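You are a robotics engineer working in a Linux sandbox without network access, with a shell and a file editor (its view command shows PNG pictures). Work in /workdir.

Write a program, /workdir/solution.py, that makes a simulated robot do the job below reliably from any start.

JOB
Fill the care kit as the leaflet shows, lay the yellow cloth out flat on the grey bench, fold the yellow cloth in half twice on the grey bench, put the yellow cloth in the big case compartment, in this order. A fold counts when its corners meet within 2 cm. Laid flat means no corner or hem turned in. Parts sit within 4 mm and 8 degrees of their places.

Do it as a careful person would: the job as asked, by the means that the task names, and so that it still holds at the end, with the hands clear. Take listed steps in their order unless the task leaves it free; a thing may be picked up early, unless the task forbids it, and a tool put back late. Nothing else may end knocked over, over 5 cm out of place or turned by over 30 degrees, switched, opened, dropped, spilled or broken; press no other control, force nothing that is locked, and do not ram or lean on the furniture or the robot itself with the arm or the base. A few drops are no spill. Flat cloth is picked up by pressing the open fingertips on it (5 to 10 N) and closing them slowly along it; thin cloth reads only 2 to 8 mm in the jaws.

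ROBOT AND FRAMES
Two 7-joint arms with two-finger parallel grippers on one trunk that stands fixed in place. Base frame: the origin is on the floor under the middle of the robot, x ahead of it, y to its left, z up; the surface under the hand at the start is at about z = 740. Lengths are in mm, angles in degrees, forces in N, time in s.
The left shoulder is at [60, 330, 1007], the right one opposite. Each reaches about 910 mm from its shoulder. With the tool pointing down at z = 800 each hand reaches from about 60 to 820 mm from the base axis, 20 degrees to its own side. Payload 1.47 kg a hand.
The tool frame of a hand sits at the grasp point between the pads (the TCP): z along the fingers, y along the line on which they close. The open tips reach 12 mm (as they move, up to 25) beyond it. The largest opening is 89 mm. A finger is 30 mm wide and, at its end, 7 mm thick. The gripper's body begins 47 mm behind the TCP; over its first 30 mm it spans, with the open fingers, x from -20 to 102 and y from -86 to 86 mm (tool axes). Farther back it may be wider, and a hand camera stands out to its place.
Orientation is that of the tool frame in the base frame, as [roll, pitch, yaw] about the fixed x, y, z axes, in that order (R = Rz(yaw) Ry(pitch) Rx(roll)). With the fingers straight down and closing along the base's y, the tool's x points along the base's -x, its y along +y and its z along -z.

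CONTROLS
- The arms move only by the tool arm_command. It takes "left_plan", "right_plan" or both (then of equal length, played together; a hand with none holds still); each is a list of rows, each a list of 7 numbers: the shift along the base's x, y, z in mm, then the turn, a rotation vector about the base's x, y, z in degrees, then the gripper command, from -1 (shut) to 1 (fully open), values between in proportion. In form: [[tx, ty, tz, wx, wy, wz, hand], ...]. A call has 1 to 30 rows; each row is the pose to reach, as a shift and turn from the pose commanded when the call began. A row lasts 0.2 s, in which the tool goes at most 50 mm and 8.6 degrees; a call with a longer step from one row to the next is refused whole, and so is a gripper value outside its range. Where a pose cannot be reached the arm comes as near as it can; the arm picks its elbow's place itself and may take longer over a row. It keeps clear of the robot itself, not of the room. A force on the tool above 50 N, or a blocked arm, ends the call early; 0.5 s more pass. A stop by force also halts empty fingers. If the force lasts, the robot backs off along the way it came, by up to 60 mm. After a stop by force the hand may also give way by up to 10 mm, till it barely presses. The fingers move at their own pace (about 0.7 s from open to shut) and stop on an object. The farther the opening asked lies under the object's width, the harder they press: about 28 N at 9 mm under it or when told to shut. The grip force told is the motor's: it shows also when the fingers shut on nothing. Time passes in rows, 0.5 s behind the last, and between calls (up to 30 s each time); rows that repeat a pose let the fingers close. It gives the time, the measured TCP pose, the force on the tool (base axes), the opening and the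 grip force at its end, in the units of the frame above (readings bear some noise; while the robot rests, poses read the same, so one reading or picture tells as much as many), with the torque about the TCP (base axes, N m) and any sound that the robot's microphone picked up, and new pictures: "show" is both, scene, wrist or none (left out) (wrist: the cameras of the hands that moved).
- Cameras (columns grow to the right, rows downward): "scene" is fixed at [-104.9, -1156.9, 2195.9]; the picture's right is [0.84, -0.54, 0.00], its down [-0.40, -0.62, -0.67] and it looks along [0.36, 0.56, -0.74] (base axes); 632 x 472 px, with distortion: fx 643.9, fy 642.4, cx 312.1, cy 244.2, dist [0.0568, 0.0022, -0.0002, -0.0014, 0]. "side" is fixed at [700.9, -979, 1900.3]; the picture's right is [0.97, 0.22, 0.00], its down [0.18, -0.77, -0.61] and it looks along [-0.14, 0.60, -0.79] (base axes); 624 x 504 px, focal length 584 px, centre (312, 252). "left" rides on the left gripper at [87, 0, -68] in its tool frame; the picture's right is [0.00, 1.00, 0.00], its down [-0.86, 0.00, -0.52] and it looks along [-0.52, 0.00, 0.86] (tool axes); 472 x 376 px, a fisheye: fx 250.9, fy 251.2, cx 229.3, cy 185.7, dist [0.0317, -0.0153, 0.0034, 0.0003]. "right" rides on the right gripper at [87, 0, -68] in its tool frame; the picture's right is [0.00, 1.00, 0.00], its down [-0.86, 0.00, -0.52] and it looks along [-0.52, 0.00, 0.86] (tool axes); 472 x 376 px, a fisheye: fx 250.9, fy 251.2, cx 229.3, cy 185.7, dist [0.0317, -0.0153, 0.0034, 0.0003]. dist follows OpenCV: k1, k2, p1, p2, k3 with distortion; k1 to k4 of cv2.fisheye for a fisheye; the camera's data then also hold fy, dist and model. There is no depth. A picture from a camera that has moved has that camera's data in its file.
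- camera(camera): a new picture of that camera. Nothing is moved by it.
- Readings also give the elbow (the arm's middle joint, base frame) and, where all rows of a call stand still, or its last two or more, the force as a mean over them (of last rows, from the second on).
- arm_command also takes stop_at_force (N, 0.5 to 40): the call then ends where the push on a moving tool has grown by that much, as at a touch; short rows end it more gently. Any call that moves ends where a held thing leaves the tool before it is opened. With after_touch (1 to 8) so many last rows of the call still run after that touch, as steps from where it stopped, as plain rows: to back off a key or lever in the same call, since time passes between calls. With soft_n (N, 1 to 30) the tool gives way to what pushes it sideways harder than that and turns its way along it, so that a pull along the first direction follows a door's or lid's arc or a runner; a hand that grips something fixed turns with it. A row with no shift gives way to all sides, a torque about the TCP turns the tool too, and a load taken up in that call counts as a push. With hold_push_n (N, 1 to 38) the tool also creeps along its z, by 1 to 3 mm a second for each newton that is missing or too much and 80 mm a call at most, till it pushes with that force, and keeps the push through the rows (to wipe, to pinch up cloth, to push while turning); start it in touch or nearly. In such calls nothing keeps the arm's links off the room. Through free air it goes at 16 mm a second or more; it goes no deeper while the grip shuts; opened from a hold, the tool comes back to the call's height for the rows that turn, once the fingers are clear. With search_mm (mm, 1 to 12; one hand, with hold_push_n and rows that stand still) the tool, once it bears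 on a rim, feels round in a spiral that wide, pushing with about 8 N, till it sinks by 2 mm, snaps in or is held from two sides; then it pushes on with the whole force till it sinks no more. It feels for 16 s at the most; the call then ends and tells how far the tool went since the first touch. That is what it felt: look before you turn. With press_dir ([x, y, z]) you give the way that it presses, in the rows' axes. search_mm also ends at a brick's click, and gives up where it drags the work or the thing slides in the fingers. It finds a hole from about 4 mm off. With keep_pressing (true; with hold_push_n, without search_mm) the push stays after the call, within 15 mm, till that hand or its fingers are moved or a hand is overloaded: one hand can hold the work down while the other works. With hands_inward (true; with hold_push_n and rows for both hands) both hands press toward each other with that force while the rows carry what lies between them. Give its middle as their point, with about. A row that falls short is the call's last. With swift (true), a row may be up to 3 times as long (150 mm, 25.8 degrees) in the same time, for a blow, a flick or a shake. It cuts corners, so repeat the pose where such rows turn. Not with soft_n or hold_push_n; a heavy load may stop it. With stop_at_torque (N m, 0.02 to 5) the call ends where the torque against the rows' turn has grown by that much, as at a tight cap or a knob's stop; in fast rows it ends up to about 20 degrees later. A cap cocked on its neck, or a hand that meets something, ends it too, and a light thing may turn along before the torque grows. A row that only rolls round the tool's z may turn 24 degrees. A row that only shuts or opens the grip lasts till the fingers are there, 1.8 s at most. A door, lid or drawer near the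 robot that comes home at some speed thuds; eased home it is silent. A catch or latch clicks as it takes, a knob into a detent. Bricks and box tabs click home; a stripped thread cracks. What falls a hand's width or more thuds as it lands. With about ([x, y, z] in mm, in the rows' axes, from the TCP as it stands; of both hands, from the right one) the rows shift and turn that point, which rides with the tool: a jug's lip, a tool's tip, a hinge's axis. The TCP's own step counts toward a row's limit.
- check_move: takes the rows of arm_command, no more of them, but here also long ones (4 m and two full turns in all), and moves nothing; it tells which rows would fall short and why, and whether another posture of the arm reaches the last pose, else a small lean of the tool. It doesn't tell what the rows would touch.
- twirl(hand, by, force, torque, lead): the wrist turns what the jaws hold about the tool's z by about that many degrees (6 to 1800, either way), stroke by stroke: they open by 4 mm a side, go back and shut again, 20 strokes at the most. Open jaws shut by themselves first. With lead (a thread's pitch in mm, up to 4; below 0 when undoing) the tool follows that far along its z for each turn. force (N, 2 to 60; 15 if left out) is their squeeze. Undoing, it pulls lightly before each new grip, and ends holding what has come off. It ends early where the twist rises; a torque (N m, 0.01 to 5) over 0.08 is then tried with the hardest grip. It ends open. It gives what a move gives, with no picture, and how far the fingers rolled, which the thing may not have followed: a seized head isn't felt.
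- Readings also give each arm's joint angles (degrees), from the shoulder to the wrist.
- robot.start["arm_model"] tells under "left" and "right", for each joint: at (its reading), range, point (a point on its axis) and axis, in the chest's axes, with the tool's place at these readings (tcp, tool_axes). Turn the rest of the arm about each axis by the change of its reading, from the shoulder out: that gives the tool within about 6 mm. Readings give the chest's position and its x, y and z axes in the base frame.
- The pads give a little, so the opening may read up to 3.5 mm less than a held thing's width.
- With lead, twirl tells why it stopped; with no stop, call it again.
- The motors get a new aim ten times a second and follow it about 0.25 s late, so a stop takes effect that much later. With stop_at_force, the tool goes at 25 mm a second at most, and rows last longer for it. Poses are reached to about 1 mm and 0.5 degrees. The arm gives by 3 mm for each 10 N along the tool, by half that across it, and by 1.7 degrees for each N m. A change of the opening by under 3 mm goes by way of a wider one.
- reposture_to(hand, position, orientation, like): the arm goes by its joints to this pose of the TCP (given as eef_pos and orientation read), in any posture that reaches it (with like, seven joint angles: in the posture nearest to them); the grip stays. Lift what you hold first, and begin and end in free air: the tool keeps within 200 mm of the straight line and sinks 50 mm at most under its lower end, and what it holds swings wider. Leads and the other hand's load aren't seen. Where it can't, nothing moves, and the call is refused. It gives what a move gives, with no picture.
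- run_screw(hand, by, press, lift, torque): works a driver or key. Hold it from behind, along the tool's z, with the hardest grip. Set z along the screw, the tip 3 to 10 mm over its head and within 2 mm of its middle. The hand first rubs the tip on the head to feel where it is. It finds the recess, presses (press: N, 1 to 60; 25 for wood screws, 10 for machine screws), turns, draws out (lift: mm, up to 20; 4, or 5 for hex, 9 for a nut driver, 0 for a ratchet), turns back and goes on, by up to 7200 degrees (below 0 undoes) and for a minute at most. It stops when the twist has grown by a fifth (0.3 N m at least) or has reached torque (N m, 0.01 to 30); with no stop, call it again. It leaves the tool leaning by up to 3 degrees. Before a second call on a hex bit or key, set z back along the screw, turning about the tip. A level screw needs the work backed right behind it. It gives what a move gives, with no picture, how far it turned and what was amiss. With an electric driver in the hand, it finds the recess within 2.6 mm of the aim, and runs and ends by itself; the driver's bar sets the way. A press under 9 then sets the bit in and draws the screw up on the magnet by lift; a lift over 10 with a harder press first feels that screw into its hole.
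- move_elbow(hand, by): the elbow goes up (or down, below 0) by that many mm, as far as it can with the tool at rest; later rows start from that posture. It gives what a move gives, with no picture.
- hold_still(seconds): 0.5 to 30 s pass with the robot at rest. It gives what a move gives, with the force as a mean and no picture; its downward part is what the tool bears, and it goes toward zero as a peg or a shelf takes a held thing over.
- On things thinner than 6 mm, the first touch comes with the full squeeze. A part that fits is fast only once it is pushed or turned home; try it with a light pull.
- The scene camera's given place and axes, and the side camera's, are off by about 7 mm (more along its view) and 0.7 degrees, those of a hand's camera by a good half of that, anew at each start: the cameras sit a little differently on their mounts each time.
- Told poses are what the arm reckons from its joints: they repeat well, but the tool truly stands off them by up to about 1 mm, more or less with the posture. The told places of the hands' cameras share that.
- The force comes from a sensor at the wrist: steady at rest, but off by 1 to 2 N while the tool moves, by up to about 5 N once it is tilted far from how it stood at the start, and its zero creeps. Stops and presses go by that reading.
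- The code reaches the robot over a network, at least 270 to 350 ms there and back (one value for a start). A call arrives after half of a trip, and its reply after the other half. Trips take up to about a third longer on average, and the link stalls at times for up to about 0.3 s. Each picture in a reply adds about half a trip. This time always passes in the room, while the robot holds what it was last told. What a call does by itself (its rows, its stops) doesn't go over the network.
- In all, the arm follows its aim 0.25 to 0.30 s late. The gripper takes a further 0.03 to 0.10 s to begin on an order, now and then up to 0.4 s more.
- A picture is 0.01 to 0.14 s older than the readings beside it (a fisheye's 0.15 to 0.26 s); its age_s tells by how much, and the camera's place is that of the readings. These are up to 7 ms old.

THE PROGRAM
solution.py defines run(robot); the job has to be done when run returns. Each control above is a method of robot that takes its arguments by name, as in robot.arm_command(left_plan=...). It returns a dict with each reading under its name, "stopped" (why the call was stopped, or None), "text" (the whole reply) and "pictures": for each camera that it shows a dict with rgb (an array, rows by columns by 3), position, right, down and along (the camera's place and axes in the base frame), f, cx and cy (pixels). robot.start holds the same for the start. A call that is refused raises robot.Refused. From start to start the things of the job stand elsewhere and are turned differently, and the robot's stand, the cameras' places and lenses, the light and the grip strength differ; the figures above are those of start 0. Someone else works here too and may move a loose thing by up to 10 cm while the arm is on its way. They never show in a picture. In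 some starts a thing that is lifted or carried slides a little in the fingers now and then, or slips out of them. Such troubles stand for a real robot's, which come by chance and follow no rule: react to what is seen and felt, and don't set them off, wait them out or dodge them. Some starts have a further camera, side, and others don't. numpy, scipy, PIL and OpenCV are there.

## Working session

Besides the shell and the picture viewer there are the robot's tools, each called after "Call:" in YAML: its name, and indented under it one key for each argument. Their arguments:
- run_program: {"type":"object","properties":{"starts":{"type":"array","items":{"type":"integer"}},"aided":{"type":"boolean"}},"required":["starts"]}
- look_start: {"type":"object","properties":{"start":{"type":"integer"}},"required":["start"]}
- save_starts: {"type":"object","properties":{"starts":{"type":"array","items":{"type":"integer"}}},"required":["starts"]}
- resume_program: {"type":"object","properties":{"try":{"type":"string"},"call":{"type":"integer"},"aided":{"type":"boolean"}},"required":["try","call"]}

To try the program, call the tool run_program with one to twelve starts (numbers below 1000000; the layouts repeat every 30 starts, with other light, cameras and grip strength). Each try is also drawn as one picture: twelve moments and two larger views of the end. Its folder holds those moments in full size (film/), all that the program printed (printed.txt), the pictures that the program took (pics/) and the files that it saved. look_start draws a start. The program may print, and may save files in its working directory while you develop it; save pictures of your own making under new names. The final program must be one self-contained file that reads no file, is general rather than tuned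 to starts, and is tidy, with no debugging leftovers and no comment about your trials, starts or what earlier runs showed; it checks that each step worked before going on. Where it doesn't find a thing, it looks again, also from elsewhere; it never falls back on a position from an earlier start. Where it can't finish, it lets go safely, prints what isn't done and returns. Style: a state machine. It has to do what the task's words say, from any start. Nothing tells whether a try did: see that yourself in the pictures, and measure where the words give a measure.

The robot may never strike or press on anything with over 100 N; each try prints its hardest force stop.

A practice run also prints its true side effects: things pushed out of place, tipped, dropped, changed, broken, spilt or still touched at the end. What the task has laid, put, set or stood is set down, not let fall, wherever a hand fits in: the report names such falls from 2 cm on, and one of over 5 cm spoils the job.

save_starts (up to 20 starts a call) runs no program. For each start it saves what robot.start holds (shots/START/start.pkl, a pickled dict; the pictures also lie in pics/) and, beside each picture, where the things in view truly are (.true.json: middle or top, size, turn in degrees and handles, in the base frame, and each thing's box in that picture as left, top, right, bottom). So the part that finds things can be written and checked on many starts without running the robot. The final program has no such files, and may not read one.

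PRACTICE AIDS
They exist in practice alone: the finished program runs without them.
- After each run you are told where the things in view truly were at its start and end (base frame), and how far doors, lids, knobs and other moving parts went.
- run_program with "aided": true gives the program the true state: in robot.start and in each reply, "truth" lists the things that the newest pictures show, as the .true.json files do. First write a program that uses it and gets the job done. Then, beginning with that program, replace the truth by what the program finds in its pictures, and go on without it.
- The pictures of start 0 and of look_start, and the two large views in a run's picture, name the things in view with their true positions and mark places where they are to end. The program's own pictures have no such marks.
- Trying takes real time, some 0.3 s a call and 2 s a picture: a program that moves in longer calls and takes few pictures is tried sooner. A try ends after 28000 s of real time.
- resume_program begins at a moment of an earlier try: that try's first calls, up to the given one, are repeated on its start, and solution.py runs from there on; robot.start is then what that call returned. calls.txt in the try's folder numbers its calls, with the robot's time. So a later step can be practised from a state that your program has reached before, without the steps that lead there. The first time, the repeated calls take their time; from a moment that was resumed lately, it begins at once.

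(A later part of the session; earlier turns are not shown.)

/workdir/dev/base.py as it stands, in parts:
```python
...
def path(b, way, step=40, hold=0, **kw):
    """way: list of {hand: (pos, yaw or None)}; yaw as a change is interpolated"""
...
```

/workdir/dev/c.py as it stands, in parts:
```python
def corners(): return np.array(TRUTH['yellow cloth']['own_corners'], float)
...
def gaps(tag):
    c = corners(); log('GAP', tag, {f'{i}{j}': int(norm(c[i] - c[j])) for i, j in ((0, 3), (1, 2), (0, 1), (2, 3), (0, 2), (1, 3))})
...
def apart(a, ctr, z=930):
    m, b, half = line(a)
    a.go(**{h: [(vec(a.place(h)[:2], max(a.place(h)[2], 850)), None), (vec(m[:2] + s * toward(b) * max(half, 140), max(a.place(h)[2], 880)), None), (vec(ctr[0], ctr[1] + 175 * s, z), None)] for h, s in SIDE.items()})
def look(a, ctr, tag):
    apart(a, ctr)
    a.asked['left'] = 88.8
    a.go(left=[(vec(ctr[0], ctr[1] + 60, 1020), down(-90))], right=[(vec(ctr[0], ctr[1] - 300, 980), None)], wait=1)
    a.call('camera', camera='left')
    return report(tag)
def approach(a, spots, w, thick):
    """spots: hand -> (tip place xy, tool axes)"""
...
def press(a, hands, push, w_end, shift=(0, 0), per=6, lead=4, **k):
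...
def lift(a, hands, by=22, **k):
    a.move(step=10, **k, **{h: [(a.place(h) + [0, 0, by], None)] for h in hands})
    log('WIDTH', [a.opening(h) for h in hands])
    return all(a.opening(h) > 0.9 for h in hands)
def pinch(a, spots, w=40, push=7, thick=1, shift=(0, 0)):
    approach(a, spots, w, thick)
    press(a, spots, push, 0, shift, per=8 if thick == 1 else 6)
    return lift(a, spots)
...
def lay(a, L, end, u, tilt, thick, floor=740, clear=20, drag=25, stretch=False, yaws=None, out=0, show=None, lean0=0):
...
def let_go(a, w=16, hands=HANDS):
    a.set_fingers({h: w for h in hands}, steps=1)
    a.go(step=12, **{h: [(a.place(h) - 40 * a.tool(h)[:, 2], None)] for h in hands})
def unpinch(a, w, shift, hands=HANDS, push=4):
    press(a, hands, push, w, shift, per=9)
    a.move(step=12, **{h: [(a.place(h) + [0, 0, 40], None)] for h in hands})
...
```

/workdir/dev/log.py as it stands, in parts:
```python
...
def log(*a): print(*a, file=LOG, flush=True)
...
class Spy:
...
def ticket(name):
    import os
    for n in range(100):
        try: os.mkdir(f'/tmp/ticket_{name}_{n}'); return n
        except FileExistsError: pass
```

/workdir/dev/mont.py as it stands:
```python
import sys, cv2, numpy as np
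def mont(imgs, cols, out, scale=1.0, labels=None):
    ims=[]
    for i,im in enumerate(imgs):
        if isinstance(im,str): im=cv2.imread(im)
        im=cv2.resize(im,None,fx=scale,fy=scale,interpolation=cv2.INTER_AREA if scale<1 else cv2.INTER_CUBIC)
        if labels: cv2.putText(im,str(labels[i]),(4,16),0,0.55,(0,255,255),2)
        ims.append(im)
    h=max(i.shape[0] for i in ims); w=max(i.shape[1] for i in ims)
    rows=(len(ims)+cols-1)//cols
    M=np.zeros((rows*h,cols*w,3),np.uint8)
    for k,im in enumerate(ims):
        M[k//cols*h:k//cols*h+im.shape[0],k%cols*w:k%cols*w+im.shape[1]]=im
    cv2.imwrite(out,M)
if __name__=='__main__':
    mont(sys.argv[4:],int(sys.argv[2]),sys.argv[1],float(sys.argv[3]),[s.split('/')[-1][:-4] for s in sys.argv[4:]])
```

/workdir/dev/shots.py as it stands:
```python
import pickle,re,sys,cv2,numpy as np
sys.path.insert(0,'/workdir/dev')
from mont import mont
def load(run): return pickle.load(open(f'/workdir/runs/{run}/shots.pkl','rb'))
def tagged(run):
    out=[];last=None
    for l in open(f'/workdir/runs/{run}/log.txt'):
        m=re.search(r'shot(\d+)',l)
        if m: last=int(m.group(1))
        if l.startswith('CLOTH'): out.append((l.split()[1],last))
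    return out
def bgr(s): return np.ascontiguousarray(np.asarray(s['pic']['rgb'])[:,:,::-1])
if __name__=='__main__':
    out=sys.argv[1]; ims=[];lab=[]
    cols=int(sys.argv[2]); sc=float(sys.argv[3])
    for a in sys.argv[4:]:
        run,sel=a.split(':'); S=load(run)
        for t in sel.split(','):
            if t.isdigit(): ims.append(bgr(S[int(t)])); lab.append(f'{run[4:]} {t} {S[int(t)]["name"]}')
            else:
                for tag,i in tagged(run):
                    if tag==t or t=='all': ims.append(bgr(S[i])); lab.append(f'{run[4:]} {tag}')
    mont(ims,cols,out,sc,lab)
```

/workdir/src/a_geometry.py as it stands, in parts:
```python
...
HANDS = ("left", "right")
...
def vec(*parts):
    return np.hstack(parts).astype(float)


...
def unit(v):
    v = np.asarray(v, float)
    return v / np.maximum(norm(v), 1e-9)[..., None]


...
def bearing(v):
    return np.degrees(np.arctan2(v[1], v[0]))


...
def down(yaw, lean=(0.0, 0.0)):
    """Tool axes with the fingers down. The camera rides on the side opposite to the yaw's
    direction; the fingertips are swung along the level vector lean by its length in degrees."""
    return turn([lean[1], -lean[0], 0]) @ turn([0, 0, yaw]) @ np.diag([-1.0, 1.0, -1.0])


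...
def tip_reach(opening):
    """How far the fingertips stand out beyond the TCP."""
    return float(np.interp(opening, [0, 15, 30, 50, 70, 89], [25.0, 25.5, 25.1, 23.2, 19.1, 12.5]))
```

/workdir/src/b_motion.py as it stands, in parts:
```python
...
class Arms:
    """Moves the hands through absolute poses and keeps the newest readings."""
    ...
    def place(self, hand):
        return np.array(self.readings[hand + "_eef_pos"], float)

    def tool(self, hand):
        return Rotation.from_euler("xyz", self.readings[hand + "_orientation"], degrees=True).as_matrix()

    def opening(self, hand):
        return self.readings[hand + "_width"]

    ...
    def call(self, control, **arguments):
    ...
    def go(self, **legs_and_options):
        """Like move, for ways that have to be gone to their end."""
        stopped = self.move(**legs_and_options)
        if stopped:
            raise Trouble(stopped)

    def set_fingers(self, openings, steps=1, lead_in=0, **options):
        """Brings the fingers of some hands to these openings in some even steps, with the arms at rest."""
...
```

View /workdir/v/a.png

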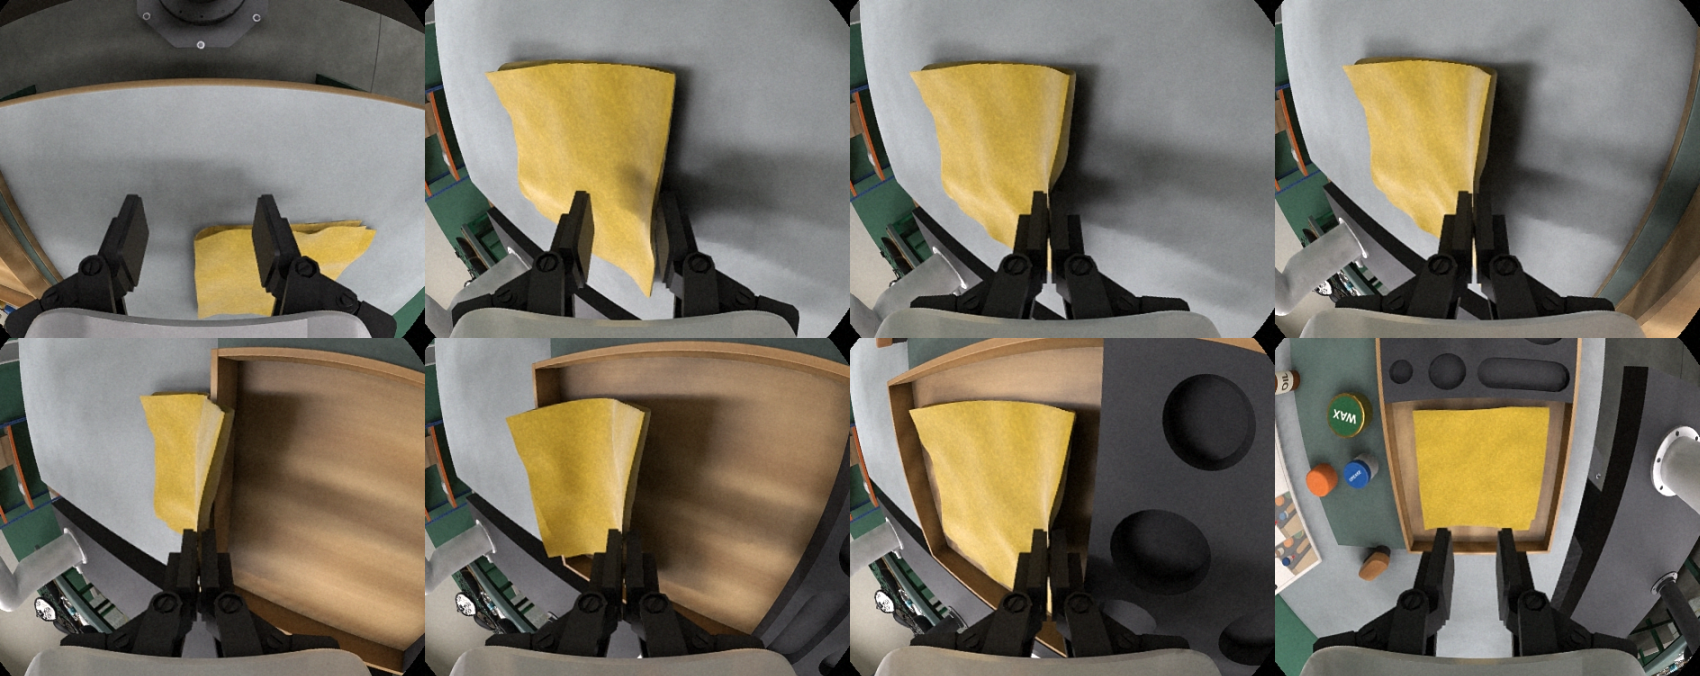

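```bash
cd /workdir; grep '^  #' runs/027_start9/log.txt | tail -n 7 | cut -c1-200
cat > dev/e18.py <<'E'
def outline(u, v):
    q = np.array(TRUTH['yellow cloth']['corners'])[:, :2]; pu, pv = np.sort(q @ u), np.sort(q @ v)
    return pu[:2].mean(), pu[2:].mean(), pv[:2].mean(), pv[2:].mean()
VARIANTS = [[(56, 46), (30, 0)], [(56, 50), (34, 0)], [(40, 30), (56, 48), (24, 0)], [(70, 58), (30, 0)], [(48, 38), (32, 0)], [(56, 40), (26, 0)], [(40, 0)], [(56, 46), (36, 0)]]
def trial(a, stages, h, yaw_off, tag):
    c = corners()[:, :2]; v = unit(c[2] + c[3] - c[0] - c[1]); n = vec(v[1], -v[0]); e = c.mean(0); b = bearing(-n); c0 = corners()
    for k, (w0, w1) in enumerate(stages):
        if k == 0: approach(a, {h: (e + n * 16, down(b + 180))}, w0, 2)
        else:
            a.asked[h] = w0; a.go(**{h: [(a.place(h) + [0, 0, 1], None)]}, wait=3)
            a.go(step=11, **{h: [(vec(a.place(h)[:2], 740 + tip_reach(w0) + 3.5), None)]})
        press(a, [h], 4, w1, per=5, **({'show': 'wrist'} if k == len(stages) - 2 else {}))
        if w1: a.go(step=12, **{h: [(a.place(h) + [0, 0, 24], None)]})
    a.go(step=12, wait=1, show='wrist', **{h: [(a.place(h) + [0, 0, 30], None)]}); d = (corners() - c0)[:, :2] @ v
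    log('STEP', tag, stages, 'w', a.opening(h), 'bottom', int(d[0]), int(-d[3]), 'top', int(d[1]), int(-d[2]), 'shift', int((c[1] + c[2] - c[0] - c[3]) @ v / 2))
    a.go(step=12, **{h: [(vec(a.place(h)[:2], 768), None)]}); unpinch(a, 46, (0, 0), [h])
    a.go(**{h: [(vec(a.place(h)[:2], 880), None)]}, show='wrist')
    c = corners()[:, :2]
    for k, s in ((3, 1), (0, -1)):
        p = c[k] - s * v * 14 + n * 14; approach(a, {h: (p, down(b + 180))}, 0, 2)
        a.call('arm_command', hold_push_n=3, **{h + '_plan': [[0] * 6 + [-1]] * 3 + [[float(s * v[0] * q), float(s * v[1] * q), 0, 0, 0, 0, -1] for q in (4, 8, 12, 12)]})
        a.go(**{h: [(vec(a.place(h)[:2], 850), None)]}, show='wrist'); c = corners()[:, :2]
def work(robot):
    a = Arms(Spy(robot)); a.call('camera', camera='left')
    for i, stages in enumerate(VARIANTS): trial(a, stages, 'left', 0, i)
E
./mk e18
```

```text
  #9 [239.8 r22] arm_com  shot6 R [392.3, -94.5, 785.2] y180 j7 -43 w2.0 F[0.8, 0.1, 0.4] 
  #10 [243.8 r29] arm_com  shot8 R [393.9, -214.3, 843.2] y180 j7 -34 w2.0 F[0.6, 0.0, 0.5] 
  #11 [246.8 r26] arm_com  shot10 R [392.4, -304.5, 830.8] y180 j7 -45 w2.0 F[0.4, -0.2, 0.7] 
  #12 [250.0 r26] arm_com  shot12 R [393.2, -376.4, 791.8] y180 j7 -62 w2.0 F[0.8, -0.2, 2.0] 
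  #13 [251.8 r13] arm_com   R [393.2, -373.3, 793.8] y-180 j7 -61 w24.1 F[-0.7, 5.9, 7.6] 
  #14 [253.5 r11] arm_com   R [392.7, -399.1, 824.8] y180 j7 -57 w24.1 F[0.7, -0.4, 0.7] 
  #15 [257.7 r7] arm_com  shot13 R [393.9, -327.0, 950.0] y90 j7 92 w24.1 F[0.3, 0.1, 0.0] 
```

Call:
resume_program:
  try: "022_start3"
  call: 56
  aided: true

```text
start 3: the program ran to its end; ended at 492 s after 161 calls; force stops 0; side effects: none; picture: runs/028_start3/film.png
truly, at the start (base frame, mm): wax tin middle [533.0, -95.0, 765.0], turned 174.0 degrees; round sponge middle [491.0, -457.0, 755.0], turned -22.0 degrees; oil bottle middle [550.0, -432.0, 790.0], turned 93.0 degrees; grease tub middle [639.0, -154.0, 758.0], turned -89.0 degrees; paint bottle middle [477.0, -335.0, 777.0], turned 71.0 degrees; saddle brush middle [576.0, -334.0, 768.0], turned 103.0 degrees; yellow cloth middle [539.0, 314.0, 758.0], its own corners [[412.0, 306.0, 742.0], [515.0, 314.0, 741.0], [658.0, 398.0, 741.0], [546.0, 247.0, 741.0]], 25% lying open; grey bench top [585.0, -50.0, 740.0], turned -90.0 degrees; big case compartment top [343.0, -187.0, 757.0], turned -90.0 degrees; care kit work board middle [415.0, -250.0, 746.0], turned -90.0 degrees; care kit case middle [343.0, -250.0, 767.0], turned -90.0 degrees; care kit leaflet middle [766.0, -254.0, 873.0], turned -94.0 degrees
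truly, at the end (base frame, mm): wax tin middle [533.0, -95.0, 765.0], turned 174.0 degrees; round sponge middle [491.0, -457.0, 755.0], turned -22.0 degrees; oil bottle middle [550.0, -432.0, 790.0], turned 93.0 degrees; grease tub middle [639.0, -154.0, 758.0], turned -89.0 degrees; paint bottle middle [477.0, -335.0, 777.0], turned 71.0 degrees; saddle brush middle [576.0, -334.0, 768.0], turned 103.0 degrees; yellow cloth middle [400.0, 155.0, 743.0], its own corners [[244.0, 207.0, 741.0], [247.0, 208.0, 745.0], [498.0, 281.0, 746.0], [557.0, 232.0, 741.0]], 51% lying open; grey bench top [585.0, -50.0, 740.0], turned -90.0 degrees; big case compartment top [343.0, -187.0, 757.0], turned -90.0 degrees; care kit work board middle [415.0, -250.0, 746.0], turned -90.0 degrees; care kit case middle [343.0, -250.0, 767.0], turned -90.0 degrees; care kit leaflet middle [766.0, -254.0, 873.0], turned -94.0 degrees
```

```bash
cd /workdir; grep -v '^  #' runs/028_start3/log.txt; python3 - <<'E'
import sys; sys.path.insert(0,'dev')
from shots import *
S=[s for s in load('028_start3') if s['name']=='left' and s['readings']['left_eef_pos'][2]<810]
ims=[cv2.resize(bgr(s)[115:255,140:320],None,fx=1.5,fy=1.5,interpolation=cv2.INTER_CUBIC) for s in S]
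mont(ims,6,'v/a.png',1.0,[str(s['readings']['left_width']) for s in S])
E
```

```text
STEP 0 [(56, 46), (30, 0)] w 2.0 bottom 8 3 top 22 27 shift 6
STEP 1 [(56, 50), (34, 0)] w 2.0 bottom 9 2 top 7 9 shift 1
STEP 2 [(40, 30), (56, 48), (24, 0)] w 1.5 bottom 10 4 top 8 5 shift -2
STEP 3 [(70, 58), (30, 0)] w 2.0 bottom 9 5 top 15 26 shift -6
STEP 4 [(48, 38), (32, 0)] w 2.0 bottom 9 2 top 8 9 shift -11
STEP 5 [(56, 40), (26, 0)] w 3.6 bottom 10 6 top 5 14 shift -14
STEP 6 [(40, 0)] w 2.4 bottom 9 3 top 10 22 shift -19
STEP 7 [(56, 46), (36, 0)] w 2.4 bottom 14 10 top 11 25 shift -24
```

View /workdir/v/a.png

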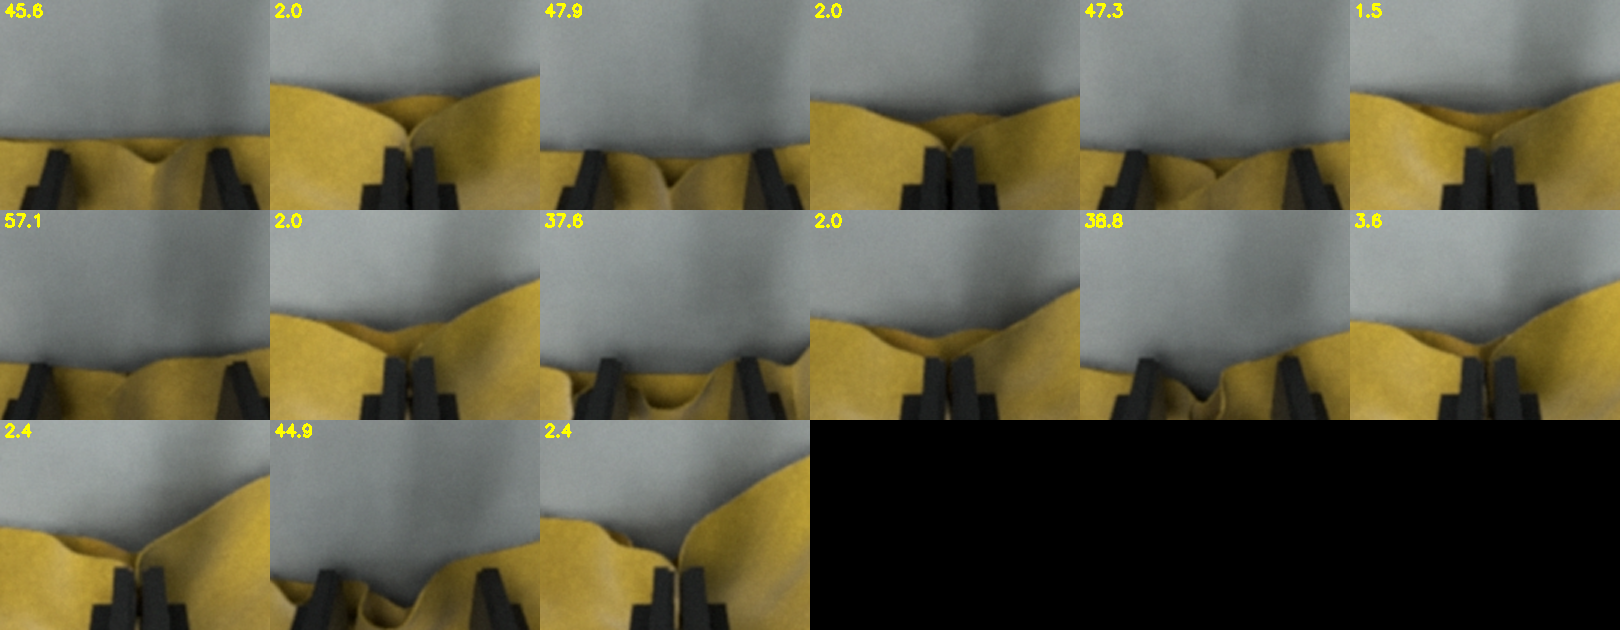

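```bash
cd /workdir; cat > dev/e19.py <<'E'
def work(robot):
    a = Arms(Spy(robot)); a.call('camera', camera='left'); t = ticket('e19'); log('VARIANT', t)
    c = corners()[:, :2]; v = unit(c[2] + c[3] - c[0] - c[1]); n = vec(v[1], -v[0]); e = (c[0] + c[3]) / 2; b = bearing(-n)
    right = (e + n * 143, down(b))
    def corner_spot(inset, lean):
        R = down(b + 180, n * lean)
        return (e + n * (inset + 15 * np.cos(np.radians(lean))), R), 15 * np.sin(np.radians(lean))
    def both(left, raised, w=40):
        approach(a, {'left': left, 'right': right}, w, 2 + raised)
        a.go(step=11, right=[(vec(a.place('right')[:2], 740 + tip_reach(w) + 3.5), None)], show='wrist')
        press(a, HANDS, 5, 0, per=6, show='wrist'); lift(a, HANDS, 30, show='wrist')
    if t in (0, 3):
        back = 24 if t == 0 else 14
        pinch(a, {'left': (e + n * 18, down(b + 180))}, 38, 5, 2)
        p = a.place('left')
        a.go(step=8, left=[(vec(p[:2] + n * back, 778), None), (vec(p[:2] + n * back, 768.5), None)])
        unpinch(a, 42, (0, 0), ['left']); apart(a, (420, 120))
        both(*(((e + n * 0, down(b + 180)), 0) if t == 0 else corner_spot(5, 12)))
    elif t == 1:
        both(*corner_spot(3, 15))
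    elif t == 2:
        spots = {'left': (e + n * 16, down(b + 180)), 'right': right}
        approach(a, spots, 56, 2); press(a, HANDS, 3, 30, show='wrist'); lift(a, HANDS, 30); a.set_fingers({h: 22 for h in HANDS})
        a.go(step=8, show='wrist', **{h: [(vec(a.place(h)[:2], 740 + tip_reach(22) + 3.5), None)] for h in HANDS})
        press(a, HANDS, 4, 0); lift(a, HANDS, 30, show='wrist')
    tips = {h: a.place(h) + 25 * a.tool(h)[:, 2] for h in HANDS}
    a.go(**{h: [(tips[h] + [0, 0, 45], down(b + 180 if h == 'left' else b))] for h in HANDS})
    lay(a, 141, e + n * 76 + v * 65, v, 30, 2, drag=40, show='wrist'); let_go(a, 20)
    look(a, (420, 120), 'fold2'); gaps('fold2')
E
./mk e19
```

```text
(no output)
```

Call:
resume_program:
  try: "022_start3"
  call: 56
  aided: true

```text
start 3: the program ran to its end; ended at 219 s after 25 calls; force stops 0; side effects: none; picture: runs/029_start3/film.png
truly, at the start (base frame, mm): wax tin middle [533.0, -95.0, 765.0], turned 174.0 degrees; round sponge middle [491.0, -457.0, 755.0], turned -22.0 degrees; oil bottle middle [550.0, -432.0, 790.0], turned 93.0 degrees; grease tub middle [639.0, -154.0, 758.0], turned -89.0 degrees; paint bottle middle [477.0, -335.0, 777.0], turned 71.0 degrees; saddle brush middle [576.0, -334.0, 768.0], turned 103.0 degrees; yellow cloth middle [539.0, 314.0, 758.0], its own corners [[412.0, 306.0, 742.0], [515.0, 314.0, 741.0], [658.0, 398.0, 741.0], [546.0, 247.0, 741.0]], 25% lying open; grey bench top [585.0, -50.0, 740.0], turned -90.0 degrees; big case compartment top [343.0, -187.0, 757.0], turned -90.0 degrees; care kit work board middle [415.0, -250.0, 746.0], turned -90.0 degrees; care kit case middle [343.0, -250.0, 767.0], turned -90.0 degrees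; care kit leaflet middle [766.0, -254.0, 873.0], turned -94.0 degrees
truly, at the end (base frame, mm): wax tin middle [533.0, -95.0, 765.0], turned 174.0 degrees; round sponge middle [491.0, -457.0, 755.0], turned -22.0 degrees; oil bottle middle [550.0, -432.0, 790.0], turned 93.0 degrees; grease tub middle [639.0, -154.0, 758.0], turned -89.0 degrees; paint bottle middle [477.0, -335.0, 777.0], turned 71.0 degrees; saddle brush middle [576.0, -334.0, 768.0], turned 103.0 degrees; yellow cloth middle [418.0, 103.0, 750.0], its own corners [[344.0, 189.0, 741.0], [378.0, 193.0, 746.0], [367.0, 163.0, 742.0], [370.0, 158.0, 740.0]], 24% lying open; grey bench top [585.0, -50.0, 740.0], turned -90.0 degrees; big case compartment top [343.0, -187.0, 757.0], turned -90.0 degrees; care kit work board middle [415.0, -250.0, 746.0], turned -90.0 degrees; care kit case middle [343.0, -250.0, 767.0], turned -90.0 degrees; care kit leaflet middle [766.0, -254.0, 873.0], turned -94.0 degrees
```

Call:
resume_program:
  try: "022_start3"
  call: 56
  aided: true

```text
start 3: the program ran to its end; ended at 196 s after 17 calls; force stops 0; side effects: none; picture: runs/030_start3/film.png
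truly, at the start (base frame, mm): wax tin middle [533.0, -95.0, 765.0], turned 174.0 degrees; round sponge middle [491.0, -457.0, 755.0], turned -22.0 degrees; oil bottle middle [550.0, -432.0, 790.0], turned 93.0 degrees; grease tub middle [639.0, -154.0, 758.0], turned -89.0 degrees; paint bottle middle [477.0, -335.0, 777.0], turned 71.0 degrees; saddle brush middle [576.0, -334.0, 768.0], turned 103.0 degrees; yellow cloth middle [539.0, 314.0, 758.0], its own corners [[412.0, 306.0, 742.0], [515.0, 314.0, 741.0], [658.0, 398.0, 741.0], [546.0, 247.0, 741.0]], 25% lying open; grey bench top [585.0, -50.0, 740.0], turned -90.0 degrees; big case compartment top [343.0, -187.0, 757.0], turned -90.0 degrees; care kit work board middle [415.0, -250.0, 746.0], turned -90.0 degrees; care kit case middle [343.0, -250.0, 767.0], turned -90.0 degrees; care kit leaflet middle [766.0, -254.0, 873.0], turned -94.0 degrees
truly, at the end (base frame, mm): wax tin middle [533.0, -95.0, 765.0], turned 174.0 degrees; round sponge middle [491.0, -457.0, 755.0], turned -22.0 degrees; oil bottle middle [550.0, -432.0, 790.0], turned 93.0 degrees; grease tub middle [639.0, -154.0, 758.0], turned -89.0 degrees; paint bottle middle [477.0, -335.0, 777.0], turned 71.0 degrees; saddle brush middle [576.0, -334.0, 768.0], turned 103.0 degrees; yellow cloth middle [426.0, 120.0, 747.0], its own corners [[344.0, 194.0, 747.0], [366.0, 201.0, 752.0], [390.0, 212.0, 741.0], [369.0, 171.0, 741.0]], 26% lying open; grey bench top [585.0, -50.0, 740.0], turned -90.0 degrees; big case compartment top [343.0, -187.0, 757.0], turned -90.0 degrees; care kit work board middle [415.0, -250.0, 746.0], turned -90.0 degrees; care kit case middle [343.0, -250.0, 767.0], turned -90.0 degrees; care kit leaflet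 middle [766.0, -254.0, 873.0], turned -94.0 degrees
```

Call:
resume_program:
  try: "022_start3"
  call: 56
  aided: true

```text
start 3: the program ran to its end; ended at 203 s after 20 calls; force stops 0; side effects: none; picture: runs/031_start3/film.png
truly, at the start (base frame, mm): wax tin middle [533.0, -95.0, 765.0], turned 174.0 degrees; round sponge middle [491.0, -457.0, 755.0], turned -22.0 degrees; oil bottle middle [550.0, -432.0, 790.0], turned 93.0 degrees; grease tub middle [639.0, -154.0, 758.0], turned -89.0 degrees; paint bottle middle [477.0, -335.0, 777.0], turned 71.0 degrees; saddle brush middle [576.0, -334.0, 768.0], turned 103.0 degrees; yellow cloth middle [539.0, 314.0, 758.0], its own corners [[412.0, 306.0, 742.0], [515.0, 314.0, 741.0], [658.0, 398.0, 741.0], [546.0, 247.0, 741.0]], 25% lying open; grey bench top [585.0, -50.0, 740.0], turned -90.0 degrees; big case compartment top [343.0, -187.0, 757.0], turned -90.0 degrees; care kit work board middle [415.0, -250.0, 746.0], turned -90.0 degrees; care kit case middle [343.0, -250.0, 767.0], turned -90.0 degrees; care kit leaflet middle [766.0, -254.0, 873.0], turned -94.0 degrees
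truly, at the end (base frame, mm): wax tin middle [533.0, -95.0, 765.0], turned 174.0 degrees; round sponge middle [491.0, -457.0, 755.0], turned -22.0 degrees; oil bottle middle [550.0, -432.0, 790.0], turned 93.0 degrees; grease tub middle [639.0, -154.0, 758.0], turned -89.0 degrees; paint bottle middle [477.0, -335.0, 777.0], turned 71.0 degrees; saddle brush middle [576.0, -334.0, 768.0], turned 103.0 degrees; yellow cloth middle [408.0, 96.0, 746.0], its own corners [[309.0, 115.0, 742.0], [367.0, 187.0, 747.0], [353.0, 176.0, 741.0], [331.0, 139.0, 741.0]], 29% lying open; grey bench top [585.0, -50.0, 740.0], turned -90.0 degrees; big case compartment top [343.0, -187.0, 757.0], turned -90.0 degrees; care kit work board middle [415.0, -250.0, 746.0], turned -90.0 degrees; care kit case middle [343.0, -250.0, 767.0], turned -90.0 degrees; care kit leaflet middle [766.0, -254.0, 873.0], turned -94.0 degrees
```

Call:
resume_program:
  try: "022_start3"
  call: 56
  aided: true

```text
start 3: the program ran to its end; ended at 214 s after 25 calls; force stops 0; side effects: none; picture: runs/032_start3/film.png
truly, at the start (base frame, mm): wax tin middle [533.0, -95.0, 765.0], turned 174.0 degrees; round sponge middle [491.0, -457.0, 755.0], turned -22.0 degrees; oil bottle middle [550.0, -432.0, 790.0], turned 93.0 degrees; grease tub middle [639.0, -154.0, 758.0], turned -89.0 degrees; paint bottle middle [477.0, -335.0, 777.0], turned 71.0 degrees; saddle brush middle [576.0, -334.0, 768.0], turned 103.0 degrees; yellow cloth middle [539.0, 314.0, 758.0], its own corners [[412.0, 306.0, 742.0], [515.0, 314.0, 741.0], [658.0, 398.0, 741.0], [546.0, 247.0, 741.0]], 25% lying open; grey bench top [585.0, -50.0, 740.0], turned -90.0 degrees; big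 case compartment top [343.0, -187.0, 757.0], turned -90.0 degrees; care kit work board middle [415.0, -250.0, 746.0], turned -90.0 degrees; care kit case middle [343.0, -250.0, 767.0], turned -90.0 degrees; care kit leaflet middle [766.0, -254.0, 873.0], turned -94.0 degrees
truly, at the end (base frame, mm): wax tin middle [533.0, -95.0, 765.0], turned 174.0 degrees; round sponge middle [491.0, -457.0, 755.0], turned -22.0 degrees; oil bottle middle [550.0, -432.0, 790.0], turned 93.0 degrees; grease tub middle [639.0, -154.0, 758.0], turned -89.0 degrees; paint bottle middle [477.0, -335.0, 777.0], turned 71.0 degrees; saddle brush middle [576.0, -334.0, 768.0], turned 103.0 degrees; yellow cloth middle [419.0, 112.0, 744.0], its own corners [[338.0, 187.0, 742.0], [365.0, 187.0, 751.0], [352.0, 189.0, 741.0], [337.0, 177.0, 741.0]], 26% lying open; grey bench top [585.0, -50.0, 740.0], turned -90.0 degrees; big case compartment top [343.0, -187.0, 757.0], turned -90.0 degrees; care kit work board middle [415.0, -250.0, 746.0], turned -90.0 degrees; care kit case middle [343.0, -250.0, 767.0], turned -90.0 degrees; care kit leaflet middle [766.0, -254.0, 873.0], turned -94.0 degrees
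```

```bash
cd /workdir; R=$(ls -d runs/*_start3 | tail -n 4); for r in $R; do echo $r; grep -v '^  #' $r/log.txt; done; python3 - $R <<'E'
import sys; sys.path.insert(0,'dev')
from shots import *
ims=[]
for r in sys.argv[1:]:
    S=[s for s in load(r[5:]) if s['name']=='left'][-5:]
    ims+=[cv2.resize(bgr(s)[95:255,130:330],None,fx=1.4,fy=1.4,interpolation=cv2.INTER_CUBIC) for s in S]
mont(ims,5,'v/a.png',1.0,['']*20)
E
```

```text
runs/029_start3
VARIANT 0
WIDTH [1.5]
WIDTH [1.5, 1.5]
HANG [138, 106, 153, 159]
CLOTH fold2 [[344, 189, 741], [378, 193, 746], [367, 163, 742], [370, 158, 740]] 0.24 767.0
GAP fold2 {'03': 40, '12': 32, '01': 34, '23': 6, '02': 34, '13': 36}
runs/030_start3
VARIANT 1
WIDTH [2.0, 2.7]
HANG [148, 126, 122, 149]
CLOTH fold2 [[344, 194, 747], [366, 201, 752], [390, 212, 741], [369, 171, 741]] 0.26 773.0
GAP fold2 {'03': 34, '12': 28, '01': 23, '23': 46, '02': 49, '13': 32}
runs/031_start3
VARIANT 2
WIDTH [29.9, 29.9]
WIDTH [2.0, 2.0]
HANG [160, 121, 156, 160]
CLOTH fold2 [[309, 115, 742], [367, 187, 747], [353, 176, 741], [331, 139, 741]] 0.29 770.0
GAP fold2 {'03': 32, '12': 18, '01': 92, '23': 43, '02': 75, '13': 60}
runs/032_start3
VARIANT 3
WIDTH [1.2]
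WIDTH [2.7, 2.4]
HANG [146, 118, 139, 145]
CLOTH fold2 [[338, 187, 742], [365, 187, 751], [352, 189, 741], [337, 177, 741]] 0.26 766.0
GAP fold2 {'03': 10, '12': 16, '01': 28, '23': 19, '02': 14, '13': 31}
```

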